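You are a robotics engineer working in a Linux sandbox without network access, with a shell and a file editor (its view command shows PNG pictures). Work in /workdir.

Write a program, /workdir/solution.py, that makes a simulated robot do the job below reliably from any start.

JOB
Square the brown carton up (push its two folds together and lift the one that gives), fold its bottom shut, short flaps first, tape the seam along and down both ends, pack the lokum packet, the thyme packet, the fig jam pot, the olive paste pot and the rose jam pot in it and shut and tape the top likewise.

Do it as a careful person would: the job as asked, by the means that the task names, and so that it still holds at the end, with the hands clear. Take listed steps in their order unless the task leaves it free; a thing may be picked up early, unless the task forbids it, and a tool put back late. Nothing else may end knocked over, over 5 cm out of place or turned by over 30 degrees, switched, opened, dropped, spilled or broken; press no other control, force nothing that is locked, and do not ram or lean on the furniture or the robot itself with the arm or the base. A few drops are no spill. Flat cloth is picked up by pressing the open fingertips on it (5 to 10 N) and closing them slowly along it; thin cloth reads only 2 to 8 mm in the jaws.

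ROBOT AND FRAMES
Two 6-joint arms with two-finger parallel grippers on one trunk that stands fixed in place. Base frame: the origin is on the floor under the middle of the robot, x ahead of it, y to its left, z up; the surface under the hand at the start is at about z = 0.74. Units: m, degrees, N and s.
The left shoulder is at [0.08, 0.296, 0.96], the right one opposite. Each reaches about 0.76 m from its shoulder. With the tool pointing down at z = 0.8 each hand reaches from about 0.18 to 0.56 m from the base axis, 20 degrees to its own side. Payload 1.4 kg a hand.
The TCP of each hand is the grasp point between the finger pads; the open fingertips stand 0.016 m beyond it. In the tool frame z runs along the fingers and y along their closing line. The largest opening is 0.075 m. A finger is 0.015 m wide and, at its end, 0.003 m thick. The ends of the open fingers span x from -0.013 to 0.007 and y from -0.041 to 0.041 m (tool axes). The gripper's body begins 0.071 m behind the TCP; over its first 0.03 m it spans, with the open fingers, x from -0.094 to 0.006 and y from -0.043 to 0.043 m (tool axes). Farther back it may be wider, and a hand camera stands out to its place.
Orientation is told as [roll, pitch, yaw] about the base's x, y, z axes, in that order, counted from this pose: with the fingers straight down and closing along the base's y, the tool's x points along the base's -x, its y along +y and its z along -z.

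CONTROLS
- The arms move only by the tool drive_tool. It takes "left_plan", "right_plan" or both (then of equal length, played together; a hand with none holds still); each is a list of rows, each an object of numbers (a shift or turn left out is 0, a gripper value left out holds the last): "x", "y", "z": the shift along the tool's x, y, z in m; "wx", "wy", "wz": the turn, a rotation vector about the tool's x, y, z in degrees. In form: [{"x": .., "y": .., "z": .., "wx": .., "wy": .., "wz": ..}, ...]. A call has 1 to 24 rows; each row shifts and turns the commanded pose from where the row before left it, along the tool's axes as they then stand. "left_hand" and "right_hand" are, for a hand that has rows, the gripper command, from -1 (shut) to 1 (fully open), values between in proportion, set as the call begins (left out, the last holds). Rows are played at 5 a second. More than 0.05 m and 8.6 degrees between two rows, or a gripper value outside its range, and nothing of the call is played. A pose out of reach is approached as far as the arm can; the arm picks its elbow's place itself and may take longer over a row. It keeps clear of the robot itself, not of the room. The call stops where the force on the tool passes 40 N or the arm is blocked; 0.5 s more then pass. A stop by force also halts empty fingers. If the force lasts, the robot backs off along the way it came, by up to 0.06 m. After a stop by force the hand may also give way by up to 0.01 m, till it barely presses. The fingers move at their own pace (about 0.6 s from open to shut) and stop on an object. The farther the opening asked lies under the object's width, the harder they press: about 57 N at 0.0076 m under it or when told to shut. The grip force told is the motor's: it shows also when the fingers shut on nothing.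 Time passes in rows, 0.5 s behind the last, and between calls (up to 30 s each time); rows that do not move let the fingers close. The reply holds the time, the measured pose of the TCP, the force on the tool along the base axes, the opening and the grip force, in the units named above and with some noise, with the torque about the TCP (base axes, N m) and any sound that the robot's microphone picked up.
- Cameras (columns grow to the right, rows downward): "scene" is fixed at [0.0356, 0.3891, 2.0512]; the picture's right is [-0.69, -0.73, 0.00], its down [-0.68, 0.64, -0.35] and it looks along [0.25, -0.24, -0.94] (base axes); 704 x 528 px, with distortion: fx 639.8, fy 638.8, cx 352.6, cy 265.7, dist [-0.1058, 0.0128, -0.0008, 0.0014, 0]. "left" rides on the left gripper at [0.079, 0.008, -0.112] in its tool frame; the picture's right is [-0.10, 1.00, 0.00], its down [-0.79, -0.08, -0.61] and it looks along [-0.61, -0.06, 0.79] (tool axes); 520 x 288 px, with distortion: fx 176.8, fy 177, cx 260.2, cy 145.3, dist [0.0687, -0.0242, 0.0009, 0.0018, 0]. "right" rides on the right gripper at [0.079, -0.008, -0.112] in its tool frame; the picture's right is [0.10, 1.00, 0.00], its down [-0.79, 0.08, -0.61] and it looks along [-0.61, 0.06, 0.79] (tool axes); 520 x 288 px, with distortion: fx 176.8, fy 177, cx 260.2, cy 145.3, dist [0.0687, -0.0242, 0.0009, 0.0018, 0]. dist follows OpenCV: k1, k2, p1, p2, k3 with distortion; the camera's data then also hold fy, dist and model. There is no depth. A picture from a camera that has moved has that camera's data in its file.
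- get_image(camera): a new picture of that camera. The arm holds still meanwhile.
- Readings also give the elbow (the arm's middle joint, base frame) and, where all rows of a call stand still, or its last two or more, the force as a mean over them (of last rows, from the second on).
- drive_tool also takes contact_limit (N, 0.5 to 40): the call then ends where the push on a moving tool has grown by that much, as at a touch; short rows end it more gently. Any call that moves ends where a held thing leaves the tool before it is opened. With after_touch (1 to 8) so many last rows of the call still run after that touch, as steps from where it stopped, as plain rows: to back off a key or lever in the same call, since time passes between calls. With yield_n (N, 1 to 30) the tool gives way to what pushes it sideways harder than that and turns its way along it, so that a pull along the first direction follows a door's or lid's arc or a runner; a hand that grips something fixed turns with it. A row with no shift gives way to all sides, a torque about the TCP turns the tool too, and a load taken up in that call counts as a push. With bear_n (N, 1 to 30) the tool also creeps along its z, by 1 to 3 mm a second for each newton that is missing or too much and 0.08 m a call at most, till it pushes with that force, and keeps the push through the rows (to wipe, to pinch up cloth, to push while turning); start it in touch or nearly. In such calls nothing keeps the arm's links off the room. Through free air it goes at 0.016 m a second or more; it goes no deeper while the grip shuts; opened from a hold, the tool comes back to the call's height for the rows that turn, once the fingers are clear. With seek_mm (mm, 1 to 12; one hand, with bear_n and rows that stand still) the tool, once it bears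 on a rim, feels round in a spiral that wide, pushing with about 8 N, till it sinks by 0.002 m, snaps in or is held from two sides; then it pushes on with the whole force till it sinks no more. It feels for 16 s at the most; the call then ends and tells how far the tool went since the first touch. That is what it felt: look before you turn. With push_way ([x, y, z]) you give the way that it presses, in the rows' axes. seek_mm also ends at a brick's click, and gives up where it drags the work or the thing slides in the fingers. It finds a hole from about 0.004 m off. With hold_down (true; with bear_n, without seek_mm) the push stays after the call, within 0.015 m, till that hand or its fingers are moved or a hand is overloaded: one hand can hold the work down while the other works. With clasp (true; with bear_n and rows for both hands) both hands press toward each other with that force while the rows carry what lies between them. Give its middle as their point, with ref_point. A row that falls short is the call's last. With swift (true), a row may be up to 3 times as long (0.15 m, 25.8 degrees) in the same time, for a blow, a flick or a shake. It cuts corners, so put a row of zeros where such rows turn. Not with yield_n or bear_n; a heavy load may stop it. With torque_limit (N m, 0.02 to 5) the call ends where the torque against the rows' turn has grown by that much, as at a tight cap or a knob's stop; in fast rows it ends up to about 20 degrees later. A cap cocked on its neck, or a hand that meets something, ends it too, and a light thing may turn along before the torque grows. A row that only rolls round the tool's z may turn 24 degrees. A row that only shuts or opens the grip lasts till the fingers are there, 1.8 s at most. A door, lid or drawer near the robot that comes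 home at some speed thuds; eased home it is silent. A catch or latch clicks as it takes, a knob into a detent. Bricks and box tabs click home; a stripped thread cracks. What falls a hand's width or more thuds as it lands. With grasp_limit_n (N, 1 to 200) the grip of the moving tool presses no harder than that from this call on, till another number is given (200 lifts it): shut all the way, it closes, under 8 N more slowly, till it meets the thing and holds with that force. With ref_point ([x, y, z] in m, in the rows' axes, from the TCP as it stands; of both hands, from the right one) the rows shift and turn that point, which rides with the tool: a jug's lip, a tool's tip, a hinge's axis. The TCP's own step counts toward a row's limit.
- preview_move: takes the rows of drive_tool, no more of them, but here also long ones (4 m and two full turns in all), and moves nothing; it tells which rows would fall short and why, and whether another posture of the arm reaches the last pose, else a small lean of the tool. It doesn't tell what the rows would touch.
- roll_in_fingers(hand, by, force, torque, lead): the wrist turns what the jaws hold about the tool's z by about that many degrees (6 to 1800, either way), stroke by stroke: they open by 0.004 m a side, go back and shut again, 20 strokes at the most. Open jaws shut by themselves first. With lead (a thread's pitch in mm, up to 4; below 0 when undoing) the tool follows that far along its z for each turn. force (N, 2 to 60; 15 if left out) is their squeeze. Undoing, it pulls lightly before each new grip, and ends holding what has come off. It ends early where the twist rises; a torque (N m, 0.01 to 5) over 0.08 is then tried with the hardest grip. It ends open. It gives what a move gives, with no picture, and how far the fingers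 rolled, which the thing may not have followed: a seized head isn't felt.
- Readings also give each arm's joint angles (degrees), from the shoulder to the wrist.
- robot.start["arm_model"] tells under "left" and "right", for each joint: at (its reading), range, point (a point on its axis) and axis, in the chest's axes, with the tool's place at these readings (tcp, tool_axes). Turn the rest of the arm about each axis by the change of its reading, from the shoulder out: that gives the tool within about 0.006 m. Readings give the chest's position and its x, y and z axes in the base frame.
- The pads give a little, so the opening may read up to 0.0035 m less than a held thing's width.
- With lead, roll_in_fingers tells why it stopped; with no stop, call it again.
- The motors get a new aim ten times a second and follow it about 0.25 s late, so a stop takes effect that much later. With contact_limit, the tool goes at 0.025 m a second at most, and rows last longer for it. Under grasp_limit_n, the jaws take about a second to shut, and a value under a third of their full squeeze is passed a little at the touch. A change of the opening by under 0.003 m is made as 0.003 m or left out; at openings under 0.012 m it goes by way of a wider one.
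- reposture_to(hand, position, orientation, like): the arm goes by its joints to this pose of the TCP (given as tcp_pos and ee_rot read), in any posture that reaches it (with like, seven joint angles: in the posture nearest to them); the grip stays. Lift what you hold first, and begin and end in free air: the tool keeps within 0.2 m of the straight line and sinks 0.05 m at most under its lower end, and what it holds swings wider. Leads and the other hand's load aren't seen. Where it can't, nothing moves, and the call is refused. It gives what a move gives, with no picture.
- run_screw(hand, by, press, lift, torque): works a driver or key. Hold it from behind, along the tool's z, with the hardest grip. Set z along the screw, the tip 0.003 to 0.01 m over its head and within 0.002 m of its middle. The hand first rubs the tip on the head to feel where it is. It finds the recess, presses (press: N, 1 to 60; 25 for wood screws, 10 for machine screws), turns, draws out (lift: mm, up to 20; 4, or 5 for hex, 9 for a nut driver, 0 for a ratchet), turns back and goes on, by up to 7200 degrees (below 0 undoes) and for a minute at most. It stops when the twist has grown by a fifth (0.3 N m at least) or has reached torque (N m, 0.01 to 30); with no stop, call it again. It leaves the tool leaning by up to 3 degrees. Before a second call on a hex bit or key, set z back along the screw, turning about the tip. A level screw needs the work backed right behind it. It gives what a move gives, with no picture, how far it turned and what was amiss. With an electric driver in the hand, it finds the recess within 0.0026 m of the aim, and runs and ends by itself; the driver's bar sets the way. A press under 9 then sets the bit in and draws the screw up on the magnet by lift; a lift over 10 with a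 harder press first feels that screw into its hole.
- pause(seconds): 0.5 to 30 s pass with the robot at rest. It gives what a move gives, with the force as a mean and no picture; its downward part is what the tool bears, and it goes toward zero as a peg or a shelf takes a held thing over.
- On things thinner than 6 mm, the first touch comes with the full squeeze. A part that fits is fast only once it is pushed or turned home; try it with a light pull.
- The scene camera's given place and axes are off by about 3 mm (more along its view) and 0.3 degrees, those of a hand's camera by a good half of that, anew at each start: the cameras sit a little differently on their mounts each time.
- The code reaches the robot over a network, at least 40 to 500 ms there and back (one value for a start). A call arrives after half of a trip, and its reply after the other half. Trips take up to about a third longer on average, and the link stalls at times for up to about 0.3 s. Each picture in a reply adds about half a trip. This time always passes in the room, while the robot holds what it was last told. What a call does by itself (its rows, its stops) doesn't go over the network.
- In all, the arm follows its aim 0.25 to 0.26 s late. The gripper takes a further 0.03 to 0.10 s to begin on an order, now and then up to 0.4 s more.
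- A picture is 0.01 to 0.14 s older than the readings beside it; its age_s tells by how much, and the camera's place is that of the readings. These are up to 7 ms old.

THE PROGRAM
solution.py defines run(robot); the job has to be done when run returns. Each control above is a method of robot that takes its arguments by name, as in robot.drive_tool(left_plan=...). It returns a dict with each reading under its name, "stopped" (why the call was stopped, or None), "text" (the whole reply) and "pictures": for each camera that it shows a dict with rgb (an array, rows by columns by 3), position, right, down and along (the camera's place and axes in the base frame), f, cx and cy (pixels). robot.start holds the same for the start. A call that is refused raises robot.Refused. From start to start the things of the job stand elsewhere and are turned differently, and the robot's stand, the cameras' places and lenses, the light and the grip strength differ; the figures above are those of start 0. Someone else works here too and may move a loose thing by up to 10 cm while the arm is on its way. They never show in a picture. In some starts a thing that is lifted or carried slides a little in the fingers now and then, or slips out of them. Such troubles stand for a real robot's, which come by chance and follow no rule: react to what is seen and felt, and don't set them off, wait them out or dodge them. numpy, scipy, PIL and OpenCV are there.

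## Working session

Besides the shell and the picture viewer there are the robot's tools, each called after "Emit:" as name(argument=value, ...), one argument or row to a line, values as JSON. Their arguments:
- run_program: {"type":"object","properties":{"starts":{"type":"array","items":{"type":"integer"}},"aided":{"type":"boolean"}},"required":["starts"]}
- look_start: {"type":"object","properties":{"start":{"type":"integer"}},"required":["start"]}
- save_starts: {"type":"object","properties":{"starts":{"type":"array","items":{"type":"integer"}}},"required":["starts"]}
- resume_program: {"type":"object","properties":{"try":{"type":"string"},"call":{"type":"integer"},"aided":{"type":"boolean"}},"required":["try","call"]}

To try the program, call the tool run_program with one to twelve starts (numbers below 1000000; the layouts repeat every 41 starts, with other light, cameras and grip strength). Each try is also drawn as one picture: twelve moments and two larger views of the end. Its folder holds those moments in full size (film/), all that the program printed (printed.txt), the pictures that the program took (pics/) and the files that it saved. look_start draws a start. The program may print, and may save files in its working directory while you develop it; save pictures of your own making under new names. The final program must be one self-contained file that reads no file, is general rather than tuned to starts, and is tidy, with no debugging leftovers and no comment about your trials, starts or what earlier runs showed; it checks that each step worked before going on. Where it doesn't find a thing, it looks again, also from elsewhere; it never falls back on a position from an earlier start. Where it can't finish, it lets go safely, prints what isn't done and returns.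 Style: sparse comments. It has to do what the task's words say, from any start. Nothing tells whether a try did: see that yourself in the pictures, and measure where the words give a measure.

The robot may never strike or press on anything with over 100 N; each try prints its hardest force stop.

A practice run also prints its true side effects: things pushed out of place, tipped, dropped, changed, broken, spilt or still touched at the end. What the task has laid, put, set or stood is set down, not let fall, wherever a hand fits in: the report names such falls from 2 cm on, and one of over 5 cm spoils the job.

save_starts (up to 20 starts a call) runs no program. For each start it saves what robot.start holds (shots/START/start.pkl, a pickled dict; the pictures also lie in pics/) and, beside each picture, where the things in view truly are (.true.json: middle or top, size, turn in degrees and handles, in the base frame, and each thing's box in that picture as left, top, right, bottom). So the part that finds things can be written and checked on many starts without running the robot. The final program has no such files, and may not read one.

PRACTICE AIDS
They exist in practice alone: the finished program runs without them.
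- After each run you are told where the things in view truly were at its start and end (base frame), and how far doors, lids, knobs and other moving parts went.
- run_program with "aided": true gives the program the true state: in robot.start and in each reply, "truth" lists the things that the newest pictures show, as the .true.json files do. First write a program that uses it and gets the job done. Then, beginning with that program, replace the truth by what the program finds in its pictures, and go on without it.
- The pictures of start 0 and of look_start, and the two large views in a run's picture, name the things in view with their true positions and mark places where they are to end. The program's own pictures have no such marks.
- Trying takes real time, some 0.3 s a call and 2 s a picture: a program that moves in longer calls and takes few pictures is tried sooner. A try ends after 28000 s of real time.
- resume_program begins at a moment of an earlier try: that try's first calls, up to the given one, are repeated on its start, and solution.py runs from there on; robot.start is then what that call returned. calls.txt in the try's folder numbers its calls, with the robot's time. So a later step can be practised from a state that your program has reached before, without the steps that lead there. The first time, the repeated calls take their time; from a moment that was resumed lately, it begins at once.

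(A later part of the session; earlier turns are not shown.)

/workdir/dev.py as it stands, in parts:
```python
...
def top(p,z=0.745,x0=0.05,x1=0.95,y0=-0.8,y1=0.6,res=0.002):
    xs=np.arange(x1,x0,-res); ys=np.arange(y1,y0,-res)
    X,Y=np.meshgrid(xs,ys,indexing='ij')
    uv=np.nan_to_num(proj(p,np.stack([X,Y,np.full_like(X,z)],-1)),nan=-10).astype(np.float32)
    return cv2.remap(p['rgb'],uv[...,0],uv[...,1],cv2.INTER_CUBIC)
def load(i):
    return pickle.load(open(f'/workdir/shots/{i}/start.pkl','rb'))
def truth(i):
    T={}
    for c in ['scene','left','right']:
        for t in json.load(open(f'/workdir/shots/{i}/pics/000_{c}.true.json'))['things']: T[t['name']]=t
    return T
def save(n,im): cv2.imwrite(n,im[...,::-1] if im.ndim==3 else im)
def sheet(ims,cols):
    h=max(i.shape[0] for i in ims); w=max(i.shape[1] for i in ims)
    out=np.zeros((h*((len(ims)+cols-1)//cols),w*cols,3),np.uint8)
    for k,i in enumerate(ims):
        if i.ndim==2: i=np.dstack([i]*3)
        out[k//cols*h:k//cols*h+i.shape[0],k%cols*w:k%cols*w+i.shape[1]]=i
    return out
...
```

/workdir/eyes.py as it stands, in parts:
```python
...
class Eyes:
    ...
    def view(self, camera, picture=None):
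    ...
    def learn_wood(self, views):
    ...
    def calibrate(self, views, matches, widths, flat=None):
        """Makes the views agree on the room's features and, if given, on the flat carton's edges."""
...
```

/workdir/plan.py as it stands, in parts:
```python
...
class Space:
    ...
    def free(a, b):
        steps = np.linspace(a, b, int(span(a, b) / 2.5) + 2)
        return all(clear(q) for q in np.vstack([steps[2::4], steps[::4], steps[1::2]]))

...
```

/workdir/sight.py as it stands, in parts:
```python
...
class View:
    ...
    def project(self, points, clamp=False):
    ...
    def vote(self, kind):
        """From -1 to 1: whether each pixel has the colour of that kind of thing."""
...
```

```bash
cd /workdir; sed -n 250,481p job.py; cat lab.py dev.py pv.py solution.py
```

```text
    z=top+.038; travel(g,'right',A(-.085,z+.01,-5),gun=False); g.move(right=A(-.085,z,-5),speed=.05); lag=at()[2]-z
    while z>top-.02 and at()[2]-z<lag+.0045:
        z-=.006; g.move(right=A(-.085,z,-5),speed=.05); lag=min(lag,at()[2]-z); note()
    level=at()[2]; print('level',level)
    g.move(right=[A(-.085,level+.012,-5),A(-.14,level+.012,-5),A(-.14,level-.07,-8)],speed=.08)
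    g.move(right=[A(-.118,level-.07,-8),A(-.118,level-.07,-8,5)],speed=.04,wait=1); note(); wall=at()[1]
    e=track(g,'right',[A(wall,level-d,-6,5) for d in (.06,.042,.03,.025)],note=note); wall=at()[1]
    g.move(right=[A(wall,level-.025,-6),A(wall-.004,level-.02,-5),A(wall-.002,level+.004,-5),A(wall+.021,level+.004,-5)],speed=.04); note()
    e=track(g,'right',[A(wall+.021,level,-5,0,-.01),A(wall+.021,level,-5,0,-5.5),A(wall+.04,level,5,0,-6),A(wall+.06,level+.002,15,0,-6)],note=note)
    H=lambda f,up=0,out=0:Aim(W@tip_at(V(.053+out,-.02,top+up),leaning(-120,40)),(0,0,-f))
    P=g.left.aim.pose; g.move(left=[P,P+W.R@V(0,.01,.03)]); g.move(left=[P+W.R@V(.1,.05,.06),H(0,.04,.06).pose],grip=dict(left=-1))
    for y,psi in ((-.02,28),(.02,42),(.055,55),(.08,62)):
        e=track(g,'right',[A(y,at()[2],psi,0,-6)],e,note=note,speed=.05)
    g.move(left=[H(0,.015),H(0),H(16)],speed=.06)
    level=at()[2]
    for y in np.arange(.092,.14,.008):
        e=track(g,'right',[A(y,level,65,0,-4.8)],e,note=note)
        if at()[2]<level-.012: break
    y=max(at()[1],.112)
    e=track(g,'right',[A(y+.003,level-.024,65)],e*0,note=note)
    e=track(g,'right',[A(y,level-d,65,-5) for d in (.024,.045,.07)],e,note=note)
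    e=track(g,'right',[A(at()[1],level-.07,psi,-4) for psi in (48,33)],e,note=note)
    y=at()[1]; g.move(right=[A(y,level-.07,33),A(y+.025,level-.06,40),A(y+.03,level+.02,45)],speed=.08)
    g.move(left=[H(0),H(0,.04,.03)])

def track(g,h,aims,bias=None,gain=.6,speed=.04,note=None):
    """Follows the aims; across each aim's force, the error is taken out."""
    arm=g.arms[h]; bias=np.zeros(3) if bias is None else bias
    for aim in aims:
        g.move(**{h:Aim(aim.pose+bias,aim.force,aim.at)},speed=speed,spin=25)
        n=unit(aim.force) if aim.force.any() else np.zeros(3); e=aim.pose@aim.at-arm.pose@aim.at
        bias=np.clip(bias+gain*(e-n*(n@e)),-.015,.015)
        if note: note(bias*1000)
    return bias
def far(g,W,top,F,e=None):
    arm=g.right; A=lambda *p:roll_aim(W,F,*p); at=lambda:W.inv()@(arm.pose@F.inv()@ROLLER)
    note=lambda e=np.zeros(3):print('  #',g.robot.n,(at()*1000).round(0),(W.inv()@(arm.aim.pose@F.inv()@ROLLER)*1000).round(0),(W.R.T@e).round(1),(W.R.T@arm.felt).round(0),(W.R.T@turn_of(arm.pose.R@arm.aim.pose.R.T)).round(1))
    H=lambda f,up=0,out=0:Aim(W@tip_at(V(out,-.025,top+up),leaning(-145,45)),(0,0,-f))
    level=at()[2]; g.move(left=[H(0,.03,.02),H(0,.008)]); g.move(left=[H(0),H(20)],speed=.05); show(g,'',['left'])
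    for y in np.arange(.084,.14,.008):
        e=track(g,'right',[A(y,level,68,0,-4.8)],e,note=note)
        if at()[2]<level-.012: break
    y=max(at()[1],.112)
    e=track(g,'right',[A(y+.003,level-.026,70)],e,note=note)
    e=track(g,'right',[A(y-.003,level-.026,70,-5.5)],e,note=note); y=at()[1]
    e=track(g,'right',[A(y,level-d,70,-6) for d in (.035,.05,.07)],e,note=note); gun_state(g,W,F,'w')
    e=track(g,'right',[A(at()[1],level-.07,psi,-4) for psi in (48,33)],e,note=note)
    y=at()[1]; g.move(right=[A(y,level-.07,33),A(y+.025,level-.06,40),A(y+.03,level+.02,45)],speed=.08)
    g.move(left=[H(0),H(0,.04,.03)])
def roll_over(g,A,B,high,low,along=.1035,half=.0735,span=78,width=.045):
    """A, B: frames on the table before and after; the top goes toward +x; the hands clasp along y."""
    def body(t,phi,lift):
        F=A.toward(B,t); return Pose(F.p+(high*cosd(phi)+along*sind(phi)+lift)*Z,F.R@ry(phi))
    def hand(h,C,way,out=0,f=0):
        s=SIDE[h]; d,tau,flip=way; D=ry(d)@X; R=axes(-s*Y*cosd(tau)+D*sind(tau),y=flip*np.cross(Y,D))
        at=V(.005 if R[1,0]*s<0 else -.01,0,.016)
        return Aim(C@tip_at(V(0,s*(half+out),0),R,at),-s*f*C.R[:,1],at)
    path=[body(0,0,0),body(0,0,.025)]+[body(min(1,p/50),p,.025) for p in (20,40,60,span)]+[body(1,span,0),Pose(B.p+(along-.003)*Z,B.R@ry(span+3))]
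    HB=hand_balls(width); ways={}
    for h in SIDE:
        sp=Space(TRUNK+[TOP]+FIXED34)
        def score(way):
            m=99
            for C in path:
                P=hand(h,C,way).pose; m=min(m,g.arms[h].room(P),1000*sp.clearance(arm_balls(h,solve(h,P)[0],HB)).min()-5)
            return m
        ways[h]=max(((d,tau,flip) for d in range(-15,61,15) for tau in (22,35) for flip in (1,-1)),key=score); print(h,ways[h],round(score(ways[h])))
    for h in SIDE: g.jaws(h,width); travel(g,h,hand(h,path[0],ways[h],.025),gun=False)
    g.move(**both(lambda h:[hand(h,path[0],ways[h],.002),hand(h,path[0],ways[h],0,8)]),speed=.04,wait=1); show(g); state(g,'t0')
    g.move(**both(lambda h:[hand(h,C,ways[h],0,8) for C in path[1:-2]]),speed=.1,spin=30); show(g); state(g,'t1')
    g.move(**both(lambda h:[hand(h,path[-2],ways[h],0,8),hand(h,path[-1],ways[h],0,3),hand(h,path[-1],ways[h],0,0),hand(h,path[-1],ways[h],.025)]),speed=.05)
    c=g.mem['carton']
    if getattr(g.robot.r,'dry',0) is True: c.pose=Pose(B.p+along*Z,B.R@ry(90))@path[0].inv()@c.pose
    return state(g,'t2')
def roll_over(g,A,B,high,low,way=None,half=.0735,width=.05,force=5,tag='t'):
    """A, B: frames on the table, x from the right hand to the left. high/low: heights of the clasp before/after."""
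    def body(t,way):
        F=A.toward(B,t); phi=90*t; lift=.02*(0<t<1)
        return Pose(F.p+(high*cosd(phi)+low*sind(phi)+lift)*Z,F.R@rx(way*phi))
    def drive(t,plan,out=0,f=0,up=0):
        way,r0,t0,t1=plan; C=body(t,way)+up*Z; tau=t0+t*(t1-t0); at=V(np.interp(tau,(-8,8),(.004,-.009)),0,.016)
        return Aim(C@tip_at(V(-half-out,0,0),axes(X,x=-Z)@rz(r0)@ry(tau),at),f*C.R[:,0],at)
    def pivot(t,plan,out=0,f=0,up=0):
        C=body(t,1)+up*Z; at=V(.004,0,.016)
        return Aim(tip_at(C@V(half+out,0,0),leaning(heading(-C.R[:,0])+plan[0],plan[1]),at),-f*C.R[:,0],at)
    sp=Space(TRUNK+[TOP]+FIXED34); ts=np.linspace(0,1,5)
    def score(h,aims,w):
        m=99; last=None
        for a in aims:
            q=solve(h,a.pose)[0]; m=min(m,g.arms[h].room(a.pose))
            if m<0 or last is not None and np.abs(q-last).max()>60: return -1
            b=arm_balls(h,q,hand_balls(w)); last=q
            plane=((b[:,:3]-a.pose@TIP)@-unit(a.force)-b[:,3])[[2,3,4,5]+list(range(8,20))].min()
            m=min(m,1000*sp.clearance(b).min()-5,1000*plane+5)
            if VERB: print("   ",round(g.arms[h].room(a.pose)),round(1000*sp.clearance(b).min()),sp.clearance(b).argmin(),round(1000*plane),q.round(0))
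        return m
    plans=[(w,r,a,b) for w in ([way] if way else (1,-1)) for r in range(0,360,15) for a in range(-30,31,15) for b in range(-30,31,15)]
    s=lambda p:score('right',[drive(0,p,.02,1)]+[drive(t,p,0,1) for t in ts]+[drive(1,p,.02,1)],width); VERB=0; R=max(plans,key=s); VERB=DEBUG; print("drive",R,s(R)); VERB=0
    s=lambda p:score('left',[pivot(t,p,o,1) for t in (0,.5,1) for o in (0,.02)],0); L=max(((a,l) for a in (-15,0,15,30) for l in (55,65,75)),key=s); print('pivot',L,s(L))
    two=lambda way:dict(right=[drive(t,R,*p) for t,*p in way],left=[pivot(t,L,*p) for t,*p in way])
    g.jaws('right',width); travel(g,'right',drive(0,R,.02),gun=False); g.jaws('left',0); travel(g,'left',pivot(0,L,.02),gun=False)
    g.move(**two([(0,.002),(0,0,force)]),speed=.04,wait=1); show(g); state(g,tag+'0')
    g.move(**two([(0,0,force,.02)]+[(t,0,force) for t in (.17,.33,.5)]),speed=.1,spin=30); show(g); state(g,tag+'1')
    g.move(**two([(t,0,force) for t in (.67,.83,.99)]),speed=.1,spin=30); show(g); state(g,tag+'2')
    g.move(**two([(1,0,force,-.004),(1,0,0),(1,.02)]),speed=.05)
    c=g.mem['carton']
    if getattr(g.robot.r,'dry',0) is True: c.pose=body(1,R[0])@body(0,R[0]).inv()@c.pose
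    state(g,tag+'3'); return R[0]
DEBUG=0
def swing_over(g,W,force=5,a=.012,low=.082,half=.0735):
    """W: frame on the table, x from the right hand to the left."""
    at=V(.004,0,.016)
    def pivot(h,plan,y,z,out=0,f=0):
        s=SIDE[h]; return Aim(W@tip_at(V(s*(half+out),y,z),leaning(90+90*s+plan[0],plan[1]),at),-s*f*W.R[:,0],at)
    sp=Space(TRUNK+[TOP]+FIXED34); HB=hand_balls(0)
    def score(h,plan):
        m=99
        for z,out in ((low,.02),(low,0),(.155,0)):
            P=pivot(h,plan,0,z,out).pose; b=arm_balls(h,solve(h,P)[0],HB)
            plane=((W.inv()@b[:,:3])[:,0]*SIDE[h]-half-b[:,3])[[2,3,4,5]+list(range(8,20))].min()
            m=min(m,g.arms[h].room(P),1000*sp.clearance(b).min()-5,1000*plane)
        return m
    plans={h:max(((az,l) for az in range(-40,41,10) for l in range(45,80,5)),key=lambda p:score(h,p)) for h in SIDE}
    print(plans,[score(h,plans[h]) for h in SIDE])
    two=lambda *way:{h:[pivot(h,plans[h],*p) for p in way] for h in SIDE}
    for h in SIDE: g.jaws(h,0); travel(g,h,pivot(h,plans[h],a,low,.02),gun=False)
    g.move(**two((a,low,.002),(a,low,0,force)),speed=.04,wait=1); show(g); state(g,'t0')
    g.move(**two((a-.02,low+.03,0,force)),speed=.06); state(g,'t1')
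    g.move(**two((a-.03,.16,0,force)),speed=.06); show(g); state(g,'t2'); state(g,'t3'); g.robot.pause(seconds=2); state(g,'t4')
    g.move(**two((a-.03,.125,0,force),(-a,.176-low-.006,0,force)),speed=.05); show(g); state(g,'t5')
    g.move(**two((-a,.176-low-.006,0,0),(-a,.176-low,.02)),speed=.05)
    return state(g,'t6')
RIM=.1035
def splay(g,W,to=-70):
    P=dict(left=Push(hinge(W,'right',RIM),W.R@leaning(-90,8),r=.056,way=-1,off=.007),right=Push(hinge(W,'left',RIM),W.R@leaning(0,5),r=.056,way=-1,off=.004))
    return P
def hinge(W,wall,rim):
    """y along the crease, z up, x inward."""
    az,half,drop={'front':(0,.07,0),'back':(180,.07,0),'far':(90,.1,.004),'near':(-90,.1,.004)}[wall]
    return W@Pose(R=rz(az))@Pose((-half,0,rim-drop))
def splay(g,W,to=-70):
    P=dict(left=Push(hinge(W,'near',RIM),W.R@leaning(-90,8),r=.056,way=-1,off=.007),right=Push(hinge(W,'far',RIM),W.R@leaning(0,5),r=.056,way=-1,off=.004))
    print('rooms',[rooms(g,h,[p.aim(a) for a in (0,-35,to)]+[p.aim(0,0,.012).pose+.045*Z]) for h,p in P.items()],apart(g,*[p.aim(0,0,.012) for p in P.values()]))
    for h,p in P.items(): g.jaws(h,0); travel(g,h,p.aim(0,0,.012).pose+.045*Z,gun=False)
    g.move(**both(lambda h:[P[h].aim(0,0,.012),P[h].aim(0)]),speed=.07); state(g,'p0')
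    sweep(g,P,range(-10,to-1,-15),lambda a:np.interp(-a,(0,20,70),(0,3,4)),7); state(g,'p1'); g.robot.pause(seconds=6)
    g.move(**both(lambda h:[P[h].aim(to+15),P[h].aim(-25),P[h].aim(-25).pose+.05*Z]),speed=.1)
    return state(g,'p2')
HOLD=V(-.003,0,.006)
def pack(g,W,t,x,y,place_tilt,pick_tilt,off=0,force=12):
    h='left'; arm=g.left; size=V(*t['size']); top=V(*t['centre'])+size[2]/2*Z
    az=heading(top-V(.06,.3,0)); az=az if size[0]<.05 else az+wrap(t['yaw']-az,180)
    pick=tip_at(top+off*rz(az)[:,0]-.011*Z,leaning(az,pick_tilt),HOLD); back=lambda P,d:P@Pose((0,0,-d))
    def at(x,y,z,tilt): return W@tip_at(V(x,y,z+size[2]-.011),ry(-15*x/.028)@leaning(-90,tilt),HOLD)
    way=[at(0,-.03,.195,25),at(0,np.clip(y-off,-.04,0),.12,max(place_tilt,15)),at(x*.8,y-off,.062,place_tilt),at(x,y-off,.016,place_tilt)]
    print(t['name'],'rooms',[rooms(g,h,[P]) for P in [back(pick,.05),pick,pick+.06*Z]+way])
    travel(g,h,back(pick,.05),size[1]+.024,gun=False); g.settle(h); g.move(left=pick,speed=.08); w=g.jaws(h,0,force)
    g.move(left=pick+.06*Z); g.mem['held_left']=[np.array([[*(HOLD+V(0,0,.012)),.035]])]
    travel(g,h,way[0],gun=False); g.mem['held_left']=[]; g.settle(h); snap(g,'k'+t['name'][:3],['left'],True)
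    g.move(left=way[1:],speed=.08,wait=1); show(g,'',[h]); T=snap(g,'l'+t['name'][:3],['left','scene'],True)
    tell=lambda T:[(k[:3],(W.inv()@v['centre']*1000).round(0).tolist(),v.get('tilt')) for k,v in T.items() if k[-3:] in('pot','ket') and abs(W.inv()@v['centre'])[0]<.1]
    g.jaws(h,w+.012); g.move(left=way[-2::-1],speed=.12)
    print('   left',tell(snap(g,'m'+t['name'][:3],['left'],True)))
def shift(g,h,W,goal,rim,wall):
    ways=[W.toward(goal,t) for t in np.linspace(0,1,4)]
    def grip(F,plan,out=0):
        along,lean,flip=plan; R=rx(lean)@rz(90*flip)@DOWN
        return hinge(F,wall,rim)@tip_at(V(.002,along,FLAP-.025),R)@Pose((0,0,-out))
    score=lambda p:min(g.arms[h].room(P) for P in [grip(W,p,.04),grip(goal,p,.04)]+[grip(F,p) for F in ways])-.1*abs(p[1])-100*abs(p[0])
    plan=max(((a,l,f) for a in (-.04,0,.04) for l in range(-40,41,10) for f in (1,-1)),key=score); print('shift',plan,score(plan))
    travel(g,h,grip(W,plan,.04),.04,gun=False); g.move(**{h:grip(W,plan)},speed=.08); w=g.jaws(h,0,30)
    g.move(**{h:[grip(F,plan) for F in ways[1:]]},speed=.08,spin=25); show(g,'',[h])
    g.jaws(h,.02); g.move(**{h:grip(goal,plan,.04)})
    if getattr(g.robot.r,'dry',0) is True: c=g.mem['carton']; c.pose=goal@W.inv()@c.pose
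    return state(g,'sh')
def splay(g,W,to=-70):
    R=lambda az,t0,t1:lambda a:W.R@leaning(az,np.interp(-a,(0,70),(t0,t1)))
    P=dict(left=Push(hinge(W,'near',RIM),R(-90,8,0),r=.056,way=-1,off=.007),right=Push(hinge(W,'far',RIM),R(-30,12,25),r=.056,way=-1,off=.004))
    print('rooms',[rooms(g,h,[p.aim(a) for a in (0,-35,to)]+[p.aim(0,0,.012).pose+.04*Z]) for h,p in P.items()],apart(g,*[p.aim(0,0,.012) for p in P.values()]))
    for h,p in P.items(): g.jaws(h,0); travel(g,h,p.aim(0,0,.012).pose+.04*Z,gun=False)
    g.move(**both(lambda h:[P[h].aim(0,0,.012),P[h].aim(0)]),speed=.07); state(g,'p0')
    sweep(g,P,range(-10,to-1,-15),lambda a:np.interp(-a,(0,20,70),(0,3,4)),7); state(g,'p1'); g.robot.pause(seconds=6)
    g.move(**both(lambda h:[P[h].aim(to+15),P[h].aim(-25),P[h].aim(-25).pose+.04*Z]),speed=.1)
    return state(g,'p2')
class Push:
    def __init__(s,H,R,r=.06,way=1,along=lambda a:0,off=.008,scale=lambda a:a): s.H,s.R,s.r,s.way,s.along,s.off,s.scale=H,R,r,way,along,off,scale
    def aim(s,a,f=0,out=0):
        a=s.scale(a); b=max(a,0) if s.way>0 else a
        F=s.H@Pose(ry(a)@V(0,0,FLAP),ry(b)); R=s.R(a) if callable(s.R) else s.R
        return Aim(tip_at(F@V(-s.way*(s.off+out),s.along(a),s.r-FLAP),R),s.way*f*F.R[:,0])
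class Brace:
    def __init__(s,H,pose,down=0): s.H,s.pose,s.down,s.way=H,pose,down,1
    def aim(s,a,f=0,out=0): return Aim(s.pose+-out*s.H.R[:,0],f*cosd(a)*s.H.R[:,0]-s.down*Z)
def sweep(g,pushes,angles,force,fmax,gain=.8):
    extra={h:np.zeros(3) for h in pushes}
    for a in angles:
        aims={h:p.aim(a,force(a)) for h,p in pushes.items()}; base={h:aims[h].force for h in aims}
        frames={h:p.H.R@ry(max(a,0)*(p.way>0)+a*(p.way<0)) if isinstance(p,Push) else p.H.R for h,p in pushes.items()}
        for h,aim in aims.items():
            aim.force=aim.force+frames[h]@extra[h]; aim.force*=min(1,fmax/(np.linalg.norm(aim.force)+1e-9))
        g.move(**aims,speed=.07)
        for h in pushes:
            arm=g.arms[h]; F=frames[h]; extra[h]=F.T@(arm.aim.force+gain*lack(arm)-base[h])
            print(f' {a}{h[0]} e{(F.T@(arm.tip-arm.aim.pose@TIP)*1000).round(0)} f{(F.T@arm.aim.force).round(0)}',end='')
        print()
def top_shorts(g,W,a0):
    lean=lambda a:np.interp(a,(-20,40,100,145),(0,38,38,30))
    P=dict(left=Push(hinge(W,'near',RIM),lambda a:W.R@leaning(-90,lean(a)),r=.053,off=.009),
           right=Push(hinge(W,'far',RIM),lambda a:W.R@ry(-12)@rx(lean(a))@leaning(55,0),r=.053,off=.009,scale=lambda a:min(a,115)))
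    print('rooms',[rooms(g,h,[p.aim(a0,0,.015)]+[p.aim(a) for a in range(a0,150,15)]) for h,p in P.items()],[apart(g,*[p.aim(a) for p in P.values()]) for a in (30,60,90,145)])
    for h,p in P.items(): g.jaws(h,0); travel(g,h,p.aim(a0,0,.015),gun=False)
    g.move(**both(lambda h:P[h].aim(a0)),speed=.06)
    sweep(g,P,list(range(a0+12,135,18))+[142,150],lambda a:np.interp(a,(a0,a0+20,90),(0,3,4.5)),7); state(g,'q1'); g.robot.pause(seconds=12)
    g.move(**both(lambda h:[P[h].aim(a) for a in (130,110,90)]+[P[h].aim(65,0,.01),P[h].aim(65,0,.01).pose+.04*Z+.02*SIDE[h]*W.R[:,1]]),speed=.1)
    return state(g,'q2')
def top_longs(g,W):
    B=Push(hinge(W,'back',RIM),W.R@leaning(-135,58),r=.058,along=lambda a:.04)
    S=Brace(hinge(W,'front',RIM),W@tip_at(V(-.055,-.048,RIM-.002),leaning(-90,0)),2)
    print('rooms',rooms(g,'left',[B.aim(a) for a in (0,45,90)]),rooms(g,'right',[S.pose,S.pose+.085*Z]),[apart(g,B.aim(a),S.pose,0,.04) for a in (0,30,60,88)])
    travel(g,'left',B.aim(0,0,.02),gun=False); travel(g,'right',S.pose+V(0,0,.085)-.015*W.R[:,0],.04,gun=False)
    g.move(right=[S.pose+V(0,0,.04)-.008*W.R[:,0],S.aim(0)],speed=.06); g.move(left=B.aim(0),speed=.05); show(g); state(g,'r0')
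    force=lambda a:np.interp(a,(0,20,90),(0,5,7))
    sweep(g,dict(left=B,right=S),(6,14,24,36,50,65,78,88),force,11); state(g,'r1'); g.robot.pause(seconds=5)
    g.move(left=[B.aim(a) for a in (70,50)]+[B.aim(35,0,.015)],right=[S.pose]*3,speed=.1); g.move(right=S.pose+V(0,0,.085)-.012*W.R[:,0])
    c=state(g,'r2'); W=frame_of(c)
    F=Push(hinge(W,'front',RIM),W.R@leaning(10,42),r=.058)
    S=Brace(hinge(W,'back',RIM),W@tip_at(V(.078,0,RIM-.025),leaning(-135,55)))
    travel(g,'left',S.aim(0,0,.02),gun=False); g.jaws('right',0); travel(g,'right',F.aim(0,0,.02),gun=False)
    g.move(left=S.aim(0),right=F.aim(0),speed=.05)
    sweep(g,dict(left=S,right=F),(6,14,24,36,50,65,78,88),force,11); state(g,'r3'); g.robot.pause(seconds=5)
    g.move(right=[F.aim(a) for a in (70,50)]+[F.aim(35,0,.015)],left=[S.pose]*2+[S.aim(0,0,.02)],speed=.1)
    return state(g,'r4')
import pickle, os
from core import *
np.set_printoptions(precision=4,suppress=True,linewidth=200)
OFF={34:dict(left=V(-.8,2.3,-2.4,4.1,.5,-1.7),right=V(.2,2.2,-3,3.2,1.2,-1.9))}
def tr(rep):
    return {t['name'].replace('brown carton','c').replace(' flap','').replace(' ','_'):t for t in rep.get('truth',[])}
import copy, atexit, glob
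class Counted:
    def __init__(s,r): s.r=r; s.n=0; s.start=r.start; s.Refused=r.Refused; s.states={}; s.g=None
    def keep(s):
        if s.g is not None:
            d={k:v for k,v in s.g.__dict__.items() if k not in ('robot','reply')}
            s.states[s.n]=pickle.dumps(d)
    def dump(s):
        s.keep(); pickle.dump(s.states,open('state.pkl','wb'))
    def __getattr__(s,k):
        f=getattr(s.r,k)
        def g(**a):
            s.keep()
            out=f(**a); s.n+=1
            if out.get('stopped'): print('  STOP#',s.n,out['stopped'][:110])
            ex=[l for l in out.get('text','').split('\n') if l and not l.startswith(('time','left_','right_','chest','left joints','right joints','truth','stopped','stops so','picture','scene','left:','right:'))]
            if ex and k!='get_image': print('  TXT#',s.n,' | '.join(ex)[:200])
            return out
        return g
def lab(robot,st=34,resume=None,cls=Rig):
    c=Counted(robot)
    if resume:
        d=sorted(glob.glob(f'/workdir/runs/{resume[0]}*'))[-1]
        c.states={k:v for k,v in pickle.load(open(d+'/state.pkl','rb')).items() if k<=resume[1]}; c.n=resume[1]
        g=cls.__new__(cls); g.__dict__.update(pickle.loads(c.states[c.n])); g.robot=c; g.reply=robot.start
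    else:
        g=cls(c); g.mem={}
        if st:
            for h in SIDE: g.arms[h].offset=OFF[st][h]; g.arms[h].restart()
    c.g=g; atexit.register(c.dump); LAB.append(c)
    return g
LAB=[]
def done():
    for c in LAB: c.dump()
def show(g,tag='',hands=SIDE):
    for h in hands:
        a=g.arms[h]
        print(f"{tag} #{g.robot.n} {h[0]} tip{(a.tip*1000).round(0)} err{((a.tip-a.aim.pose@TIP)*1000).round(1)} rot{turn_of(a.pose.R@a.aim.pose.R.T).round(1)} F{a.felt} w{a.width}")
def snap(g,tag,cams=('scene',),quiet=False):
    T={}
    for c in cams:
        r=g.robot.get_image(camera=c)
        r['q']={h:g.arms[h].q for h in SIDE}; r['offset']={h:g.arms[h].offset for h in SIDE}; r['width']={h:g.arms[h].width for h in SIDE}
        cv2.imwrite(f'pics/s{tag}_{c}.png',r['pictures'][c]['rgb'][...,::-1])
        pickle.dump(r,open(f'pics/s{tag}_{c}.pkl','wb')); T.update(tr(r))
    ab=lambda k:''.join(w[0] for w in k.split('_')[1:])
    if not quiet: print(tag,f'#{g.robot.n}',' '.join(f"{ab(k)}={T[k]['now']:.0f}" for k in sorted(T) if 'now' in T[k]), *[f"{k[-3:]}{T[k].get('centre',T[k].get('top'))} y{T[k]['yaw']:.0f} t{T[k].get('tilt')}" for k in ('c','red_tape_gun') if k in T])
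    return T
def chisel(p,R,w=.075):
    return tip_at(p,R,V(-.001,(w/2+.002)*np.sign(-R[2,1]),.016))
def low(a,w=None):
    w=a.width if w is None else w
    return a.pose@V(-.001,(w/2+.002)*np.sign(-a.pose.R[2,1]),.016)
def frame(T):
    R=rz(T['c']['yaw']); return Pose(V(*T['c']['centre'][:2],TABLE)-.1*R[:,0],R)
def mount(g,h):
    p=pickle.load(open('/workdir/shots/34/start.pkl','rb')); c=p['pictures'][h]
    said=Pose(p[h+'_tcp_pos'],Rotation.from_euler('xyz',p[h+'_ee_rot'],degrees=True).as_matrix()@DOWN)
    return said.inv()@Pose(c['position'],np.column_stack([c['right'],c['down'],c['along']]))
def look(g,h,target,frm,dist,floor=.765):
    M=mount(g,h); best=None; al=-unit(frm)
    for r in range(0,360,10):
        R0=axes(al,x=np.cross(al,V(.3,.5,.1)))@rz(r)
        P=Pose(V(*target)-dist*al,R0)@M.inv()
        lowest=min((P@V(x,y,z))[2] for x,y,z in [(0,0,.016),(-.094,.045,-.07),(-.094,-.045,-.07),(.1,0,-.11),(-.08,0,-.2)])
        s=min(g.arms[h].room(P),30)+min(0,lowest-floor)*3000-.05*abs(solve(h,P)[0][5])
        if best is None or s>best[0]: best=(s,P)
    return best
def truepic(r,h):
    c=dict(r['pictures'][h])
    if h=='scene': return c
    said=forward(h,r['q'][h]); cam=Pose(c['position'],np.column_stack([c['right'],c['down'],c['along']]))
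    t=forward(h,r['q'][h]+r['offset'][h])@said.inv()@cam
    c.update(position=t.p,right=t.R[:,0],down=t.R[:,1],along=t.R[:,2]); return c
from plan import *
def truecarton(g,T):
    c=g.mem.get('carton') or Carton(Pose(T['c']['centre'],rz(T['c']['yaw'])))
    pts={}
    for k,t in T.items():
        w=k.split('_')
        if k=='c': pts['front']=t['centre']
        elif w[0]=='c' and len(w)==3:
            if w[2]=='wall': pts[w[1]]=t['centre']; c.angle=180-t['now'] if w[1]=='back' else t['now']
            else: pts[w[1],w[2]]=t['centre']; c.flaps[w[1],w[2]]=t['now']
    P=Carton(Pose(),c.angle,c.flaps).plates()
    A=np.array([P[k][0].p for k in pts]); B=np.array(list(pts.values()))
    R=Rotation.align_vectors(B-B.mean(0),A-A.mean(0))[0].as_matrix()
    c.pose=Pose(B.mean(0)-R@A.mean(0),R); c.res=np.abs(c.pose@A-B).max(); g.mem['carton']=c
    return c
def state(g,tag,cams=('scene',)):
    if getattr(g.robot.r,'dry',0) is True:
        for c in cams: g.robot.get_image(camera=c)
        return g.mem['carton']
    T=snap(g,tag,cams,True); c=truecarton(g,T)
    seen=lambda w,e: '' if f'c_{w}_{e}' in T else '?'
    print(tag,f'#{g.robot.n}',(c.pose.p*1000).round(0),'long',c.pose.R[:,0].round(2),'top',c.pose.R[:,1].round(2),f'th{c.angle:.0f}',*[e[0].upper()+':'+' '.join(f"{w[0]}{c.flaps[w,e]:.0f}{seen(w,e)}" for w in WALLS) for e in ENDS],f'res{c.res*1000:.0f}' if c.res>.003 else '')
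    return c
def rooms(g,h,way):
    return round(min(g.arms[h].room(a.pose if isinstance(a,Aim) else a) for a in way))
FIXED34=[(Pose((.75,-.14,TABLE+.07),rz(-8)),V(.115,.215,.07)),(Pose((.79,-.145,TABLE+.135),rz(-8)),V(.08,.215,.135)),(Pose((.598,.34,TABLE+.025),rz(-77)),V(.135,.075,.025))]
GUN34=(Pose((.514,-.446,.769),rz(7)),V(.154,.065,.029))
def space(g,h,carton=True,gun=True):
    o=g.arms['left' if h=='right' else 'right']
    boxes=TRUNK+[TOP]+FIXED34+([GUN34] if gun else [])+(list(g.mem['carton'].plates().values()) if carton else [])
    return Space(boxes,arm_balls(o.hand,solve(o.hand,o.aim.pose)[0],np.vstack([hand_balls(o.width)]+g.mem.get('held_'+o.hand,[]))))
def travel(g,h,goal,width=None,**k):
    a=g.arms[h]; goal=goal.pose if isinstance(goal,Aim) else goal
    balls=np.vstack([hand_balls(max(a.width,width or 0))]+g.mem.get('held_'+h,[]))
    o=g.arms['left' if h=='right' else 'right']
    gap=lambda P:Space([TOP],arm_balls(o.hand,solve(o.hand,P)[0],hand_balls(o.width))).clearance(arm_balls(h,solve(h,goal)[0],balls)*V(1,1,1,1)+V(0,0,0,0))
    if min((np.linalg.norm(b[:3]-arm_balls(o.hand,solve(o.hand,o.aim.pose)[0],hand_balls(o.width))[:,:3],axis=1)-b[3]-arm_balls(o.hand,solve(o.hand,o.aim.pose)[0],hand_balls(o.width))[:,3]).min() for b in arm_balls(h,solve(h,goal)[0],balls))<.02: print('   NEAR OTHER ARM',h)
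    for _ in range(3):
        way=find_way(a,solve(h,a.aim.pose)[0],solve(h,goal)[0],space(g,h,**k),balls)
        if g.move(**{h:[forward(h,q) for q in way]},joints=True,speed=.2,spin=40): break
    if width is not None and abs(width-a.width)>.003: g.jaws(h,width)
import pickle, json, numpy as np, cv2
def proj(p,P):
    P=np.asarray(P,float); d=P-np.asarray(p['position'])
    x=d@np.asarray(p['right']); y=d@np.asarray(p['down']); z=d@np.asarray(p['along'])
    z=np.where(z>1e-3,z,np.nan)
    x=x/z;y=y/z
    k1,k2,p1,p2,k3=p.get('dist',[0]*5)
    r=x*x+y*y
    r=np.where(r<3.2,r,np.nan)
    g=1+k1*r+k2*r*r+k3*r**3
    u=x*g+2*p1*x*y+p2*(r+2*x*x); v=y*g+p1*(r+2*y*y)+2*p2*x*y
    return np.stack([p['f']*u+p['cx'],p.get('fy',p['f'])*v+p['cy']],-1)
def top(p,z=0.745,x0=0.05,x1=0.95,y0=-0.8,y1=0.6,res=0.002):
    xs=np.arange(x1,x0,-res); ys=np.arange(y1,y0,-res)
    X,Y=np.meshgrid(xs,ys,indexing='ij')
    uv=np.nan_to_num(proj(p,np.stack([X,Y,np.full_like(X,z)],-1)),nan=-10).astype(np.float32)
    return cv2.remap(p['rgb'],uv[...,0],uv[...,1],cv2.INTER_CUBIC)
def load(i):
    return pickle.load(open(f'/workdir/shots/{i}/start.pkl','rb'))
def truth(i):
    T={}
    for c in ['scene','left','right']:
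        for t in json.load(open(f'/workdir/shots/{i}/pics/000_{c}.true.json'))['things']: T[t['name']]=t
    return T
def save(n,im): cv2.imwrite(n,im[...,::-1] if im.ndim==3 else im)
def sheet(ims,cols):
    h=max(i.shape[0] for i in ims); w=max(i.shape[1] for i in ims)
    out=np.zeros((h*((len(ims)+cols-1)//cols),w*cols,3),np.uint8)
    for k,i in enumerate(ims):
        if i.ndim==2: i=np.dstack([i]*3)
        out[k//cols*h:k//cols*h+i.shape[0],k%cols*w:k%cols*w+i.shape[1]]=i
    return out
def scatter(groups,xr,yr,size=600):
    im=np.full((size,size,3),255,np.uint8); cols=[(0,0,0),(160,0,200),(220,190,0),(255,100,0),(0,150,0),(150,150,150),(0,100,255),(255,0,0),(0,200,200),(255,0,255)]
    X=lambda x:int((x-xr[0])/(xr[1]-xr[0])*size); Y=lambda y:int((yr[1]-y)/(yr[1]-yr[0])*size)
    for t in np.arange(-3,3,.5): cv2.line(im,(X(t),0),(X(t),size),(225,)*3); cv2.putText(im,f'{t}',(X(t),size-4),0,.4,(0,0,0))
    for t in np.arange(-3,3,.2): cv2.line(im,(0,Y(t)),(size,Y(t)),(225,)*3); cv2.putText(im,f'{t:.1f}',(0,Y(t)),0,.4,(0,0,0))
    for k,(n,(x,y)) in enumerate(groups.items()):
        for a,b in zip(x,y): cv2.circle(im,(X(a),Y(b)),1,cols[k%10],-1)
        cv2.putText(im,n,(40,14+14*k),0,.45,cols[k%10])
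    return im
import sys,glob,os
from dev import *
# usage: pv.py run cols scale name1 name2 ... (prefix match in pics/ or film/), crop with name:x0,y0,x1,y1
run=sorted(glob.glob('/workdir/runs/*'+sys.argv[1]+'*'))[-1] if sys.argv[1]!='-' else sorted(glob.glob('/workdir/runs/*'))[-1]
ims=[]
for n in sys.argv[4:]:
    n,_,c=n.partition(':')
    fs=sorted(glob.glob(f'{run}/pics/{n}*.png')) if not n.startswith('f') else sorted(glob.glob(f'{run}/film/{n[1:]}*.png'))
    for f in fs:
        im=cv2.imread(f)[...,::-1]
        if 'left' in os.path.basename(f) or 'right' in os.path.basename(f): im=im[::-1,::-1]
        if c:
            x0,y0,x1,y1=map(int,c.split(',')); im=im[y0:y1,x0:x1]
        k=float(sys.argv[3])
        if k>10: k=k/im.shape[1]
        im=cv2.resize(np.ascontiguousarray(im),None,fx=k,fy=k,interpolation=cv2.INTER_CUBIC if k>1 else cv2.INTER_AREA)
        im=(255*(im/255.)**.75).astype(np.uint8)
        cv2.putText(im,os.path.basename(f)[:-4],(4,14),0,.5,(0,255,255),1)
        ims.append(im)
save('/workdir/v/a.png',sheet(ims,int(sys.argv[2])))
import sys
sys.path.insert(0,'/workdir')
from job import *
import dev
def run(robot):
    g=lab(robot,st=None); T=tr(robot.start); c=truecarton(g,T)
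    for h in SIDE: g.arms[h].offset=V(0,2,-2.5,3.5,0,0); g.arms[h].restart()
    rng=np.random.default_rng(int(1e4*abs(g.left.felt).sum()))
    park={h:Pose((.22,.56*SIDE[h],1.0),leaning(55*SIDE[h],15)) for h in SIDE}
    for h in SIDE: travel(g,h,park[h])
    snap(g,'p',['scene','left','right'],True)
    for h in SIDE:
        M=mount(g,h); sp=space(g,h); qs=[]; g.jaws(h,0)
        while len(qs)<44:
            R=rz(rng.uniform(-180,180))@ry(-rng.uniform(0,75))@rz(rng.uniform(-180,180))@DOWN
            P=Pose((rng.uniform(.25,.62),SIDE[h]*rng.uniform(-.2,.45),rng.uniform(.79,1.0)),R); q,room=solve(h,P)
            if room<10 or sp.clearance(arm_balls(h,q,hand_balls(0))).min()<.04: continue
            C=(P@M).inv(); n=0
            for t in [(.69,y,z) for y in (-.3,-.15,0) for z in (.78,.92)]:
                v=C@V(*t); n+=v[2]>0 and abs(v[0]/v[2])<1.3 and -.75<v[1]/v[2]<(.05 if abs(v[0]/v[2])<.5 else .7)
            if n>=3: qs.append(q)
        now=g.arms[h].q
        for k in range(44):
            q=qs.pop(int(np.argmin([np.abs((x-now)*V(1,1,1,1,1,.6)).max() for x in qs]))); now=q
            travel(g,h,forward(h,q)); g.move(**{h:g.arms[h].aim},wait=1); snap(g,f'v{k:02d}',[h],True)
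        for j,(p,az,lean) in enumerate([((.46,.1),-30,30)] if h=='left' else [((.33,-.4),40,35)]):
            P=tip_at(V(*p,TABLE),leaning(az,lean)); travel(g,h,P+.05*Z); g.move(**{h:P},speed=.04)
            for k,f in enumerate([(0,0,-5),(0,0,-20),(7,0,-20),(-7,0,-20),(0,7,-20),(0,-7,-20),(0,0,-5)]):
                g.move(**{h:Aim(P,f)},wait=2); show(g,'',[h]) if k<2 else 0; snap(g,f'w{k}',[h],True)
            g.move(**{h:[P,P+.06*Z]})
        travel(g,h,park[h])
    done()
```

```bash
cd /workdir; cat > /tmp/a.py <<'E'
import sys; sys.path.insert(0,'/workdir')
from dev import *
ims=[]
for i in (0,2,13,14,16,19,23,24,28,32,34,10):
    s=load(i); im=top(s['pictures']['scene'],.745,.05,1.0,-.85,.75,.004).copy()
    im=(255*(im/255.)**.7).astype(np.uint8)
    cv2.putText(im,str(i),(4,16),0,.6,(255,0,0),2)
    cv2.circle(im,(int((.75+.10)/.004),int((1.0-.42)/.004)),31,(0,0,255),1)
    ims.append(im)
save('v/a.png',sheet(ims,3))
E
rm -f v/a.png; python /tmp/a.py; cat /tmp/t2.py
```

```text
import sys,glob,pickle,time; sys.path.insert(0,'/workdir')
from eyes import *
import dev
np.set_printoptions(precision=2,suppress=True,linewidth=200)
class R: pass
def setup(st,pick):
    rb=R(); rb.start=dev.load(34); g=Rig(rb); E=Eyes(g); views=[]
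    for f in sorted(glob.glob(f'/workdir/runs/054_start{st}/pics/s*.pkl')):
        r=pickle.load(open(f,'rb')); h=list(r['pictures'])[0]; n=f.split('/')[-1][1:-4]
        for k,a in g.arms.items(): a.lag=np.clip(a.lag+r['q'][k]-a.q,-LAG,LAG); a.q=r['q'][k]; a.width=r['width'][k]
        if h=='scene': E.scene=given_pose(r['pictures'][h])
        if n[0]=='p' or n[0]=='v' and pick(int(n[1:3]),h): views.append(E.view(h,r['pictures'][h]))
    return g,E,views
def cal(st,pick):
    g,E,views=setup(st,pick); E.learn_wood(views); M=match_features(views)
    E.calibrate(views,M,(.1,.07,.05,.03,.02,.015,.01,.007)); x=find_flat(views)
    q=E.calibrate(views,M,(.012,.009,.006,.005,.004,.004),x); x=find_flat(views)
    return g,E,views,x,len(M[0]),q
if __name__=='__main__':
  for st in (34,75,116):
    t=time.time(); g,E,views,x,n,q=cal(st,lambda k,h:k%2==0 or st==1); print(st,len(views),x*V(1000,1000,1),n,round(q,2),round(time.time()-t),g.left.errors[:11]*np.r_[[1]*8,[1000]*3],g.right.errors[:11]*np.r_[[1]*8,[1000]*3])
    Q={h:[v.joints for v in views if v.camera==h] for h in SIDE}
    for rep in range(3):
        rng=np.random.default_rng(rep); S={h:rng.choice(np.arange(1,44,2),8,replace=False) for h in SIDE}
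        g2,E2,v2,x2,n,q=cal(st,lambda k,h:k in S[h]); out=[]
        for h in SIDE:
            tip=lambda g,x:np.array([on_table(*x).inv()@(g.arms[h].forward(q+g.arms[h].errors[:6])@TIP) for q in Q[h]])
            d=(tip(g,x)-tip(g2,x2))*1000; out+=[np.sqrt((d**2).mean(0)),round(np.abs(d).max(),1)]
        print('   ',x2*V(1000,1000,1),n,round(q,2),*out)
  print(V(.444,-.048,0)+rz(-100)@V(.07,0,0))
```

View /workdir/v/a.png

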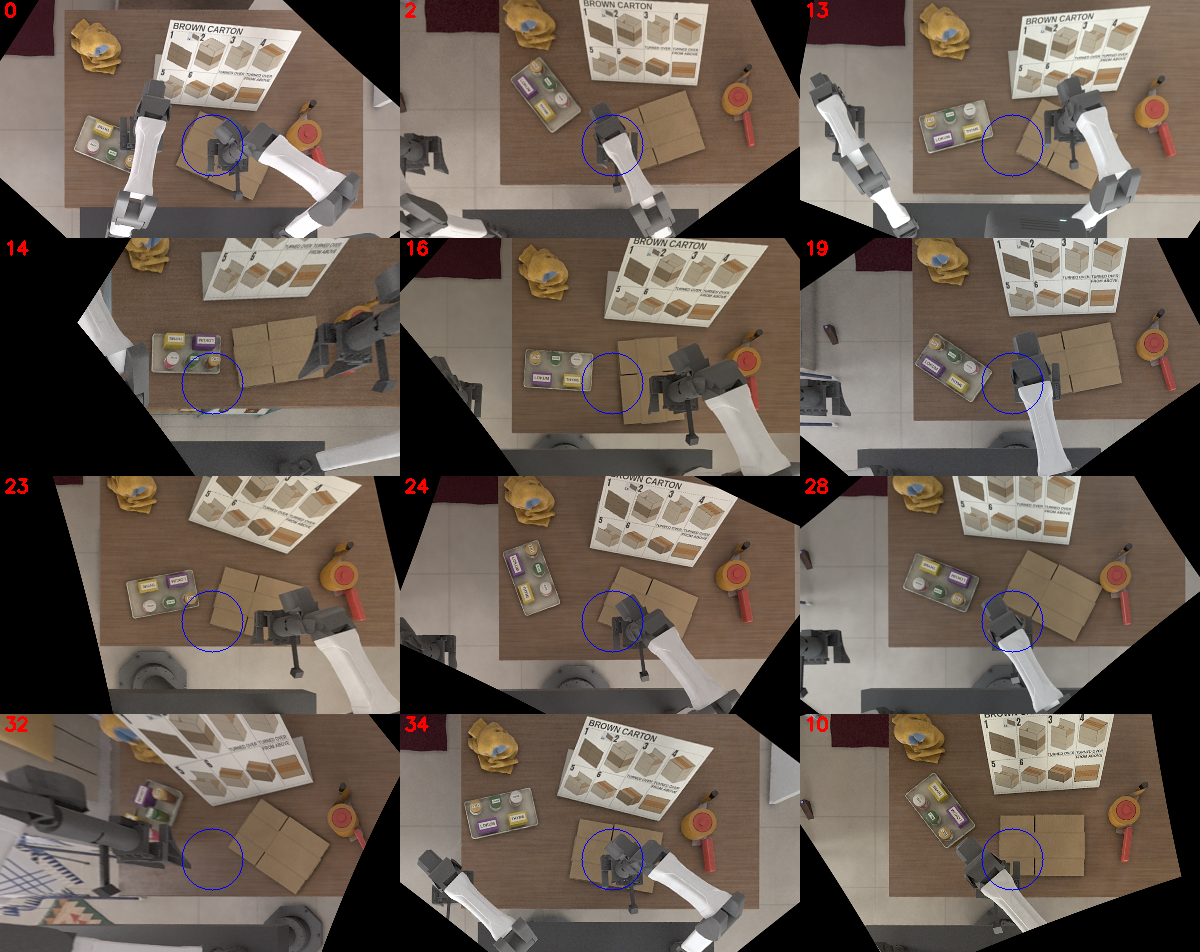

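```bash
cd /workdir; cat > /tmp/st.py <<'E'
import sys; sys.path.insert(0,'/workdir')
from eyes import *
import dev
np.set_printoptions(precision=3,suppress=True,linewidth=200)
class R: pass
def start(i):
    rb=R(); rb.start=dev.load(i); g=Rig(rb); E=Eyes(g)
    for a in g.arms.values(): a.calibrate(np.r_[0,.5,0,3,0,-1,np.zeros(2),.008,np.zeros(8)])
    views=[E.view(c,p) for c,p in rb.start['pictures'].items()]
    E.learn_wood(views)
    return g,E,views
PAL=dict(wood=(90,60,30),card=(200,160,100),pale=(170,190,190),white=(255,255,255),purple=(140,0,220),yellow=(255,255,0),green=(0,200,0),amber=(255,150,0),pink=(255,130,200),red=(255,0,0),orange=(255,90,0))
def paint(v):
    im=np.zeros_like(v.rgb); best=np.zeros(v.free.shape)
    for k,c in PAL.items():
        s=v.vote(k); m=(s>0)&(s>=best-.3); im[m]=c; best=np.where(m,s,best)
    im[v.free==0]=(0,0,90); return im
E
cat > /tmp/a.py <<'E'
from st import *
ims=[]
for i in (2,13,14,16,19,23,24,28,10,5,7,31):
    g,E,views=start(i); v=views[0]; T=dev.truth(i)
    c=np.mean([t['centre'] for k,t in T.items() if k[-3:] in('pot','ket') and 'centre' in t],0)
    u,w=np.int32(v.project(c)); u=np.clip(u,70,634); w=np.clip(w,70,458); s=np.s_[w-70:w+70,u-70:u+70]
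    ims.append(cv2.resize(np.hstack([(255*(v.rgb[s]/255.)**.7).astype(np.uint8),paint(v)[s]]),None,fx=1.5,fy=1.5,interpolation=cv2.INTER_NEAREST))
dev.save('v/a.png',dev.sheet(ims,3))
E
rm -f v/a.png; cd /workdir; PYTHONPATH=/tmp python /tmp/a.py; python -c "
import dev,json
T=dev.truth(2)
for k,t in T.items(): print(k,{a:b for a,b in t.items() if a not in('name','box')}) if 'carton' not in k else 0"
```

```text
lokum packet {'centre': [0.652, 0.232, 0.759], 'size': [0.08, 0.046, 0.03], 'yaw': -142.0, 'tilt': 0, 'foot_top_z': [0.744, 0.774]}
thyme packet {'centre': [0.557, 0.159, 0.761], 'size': [0.07, 0.044, 0.034], 'yaw': -142.0, 'tilt': 0, 'foot_top_z': [0.744, 0.778]}
fig jam pot {'centre': [0.724, 0.188, 0.765], 'size': [0.046, 0.046, 0.043], 'yaw': -142.0, 'tilt': 0, 'foot_top_z': [0.744, 0.787]}
olive paste pot {'centre': [0.66, 0.14, 0.765], 'size': [0.046, 0.046, 0.043], 'yaw': -142.0, 'tilt': 0, 'foot_top_z': [0.744, 0.787]}
rose jam pot {'centre': [0.597, 0.091, 0.765], 'size': [0.046, 0.046, 0.043], 'yaw': -142.0, 'tilt': 0, 'foot_top_z': [0.744, 0.787]}Traceback (most recent call last):
  File "/tmp/a.py", line 1, in <module>
    from st import *
  File "/tmp/st.py", line 2, in <module>
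    from eyes import *
  File "/workdir/eyes.py", line 1, in <module>
    from sight import *
  File "/workdir/sight.py", line 1, in <module>
    from plan import *
  File "/workdir/plan.py", line 1, in <module>
    from carton import *
  File "/workdir/carton.py", line 1, in <module>
    from core import *
  File "/workdir/core.py", line 2, in <module>
    import cv2
ModuleNotFoundError: No module named 'cv2'
```

View /workdir/v/a.png

```text
The path /workdir/v/a.png does not exist. Please provide a valid path.
```

```bash
cd /workdir; echo $PYTHONPATH; mkdir -p t; cp /tmp/st.py t/; cp /tmp/t2.py t/; cp /tmp/a.py t/a.py; python t/a.py
```

```text
(no output)
```

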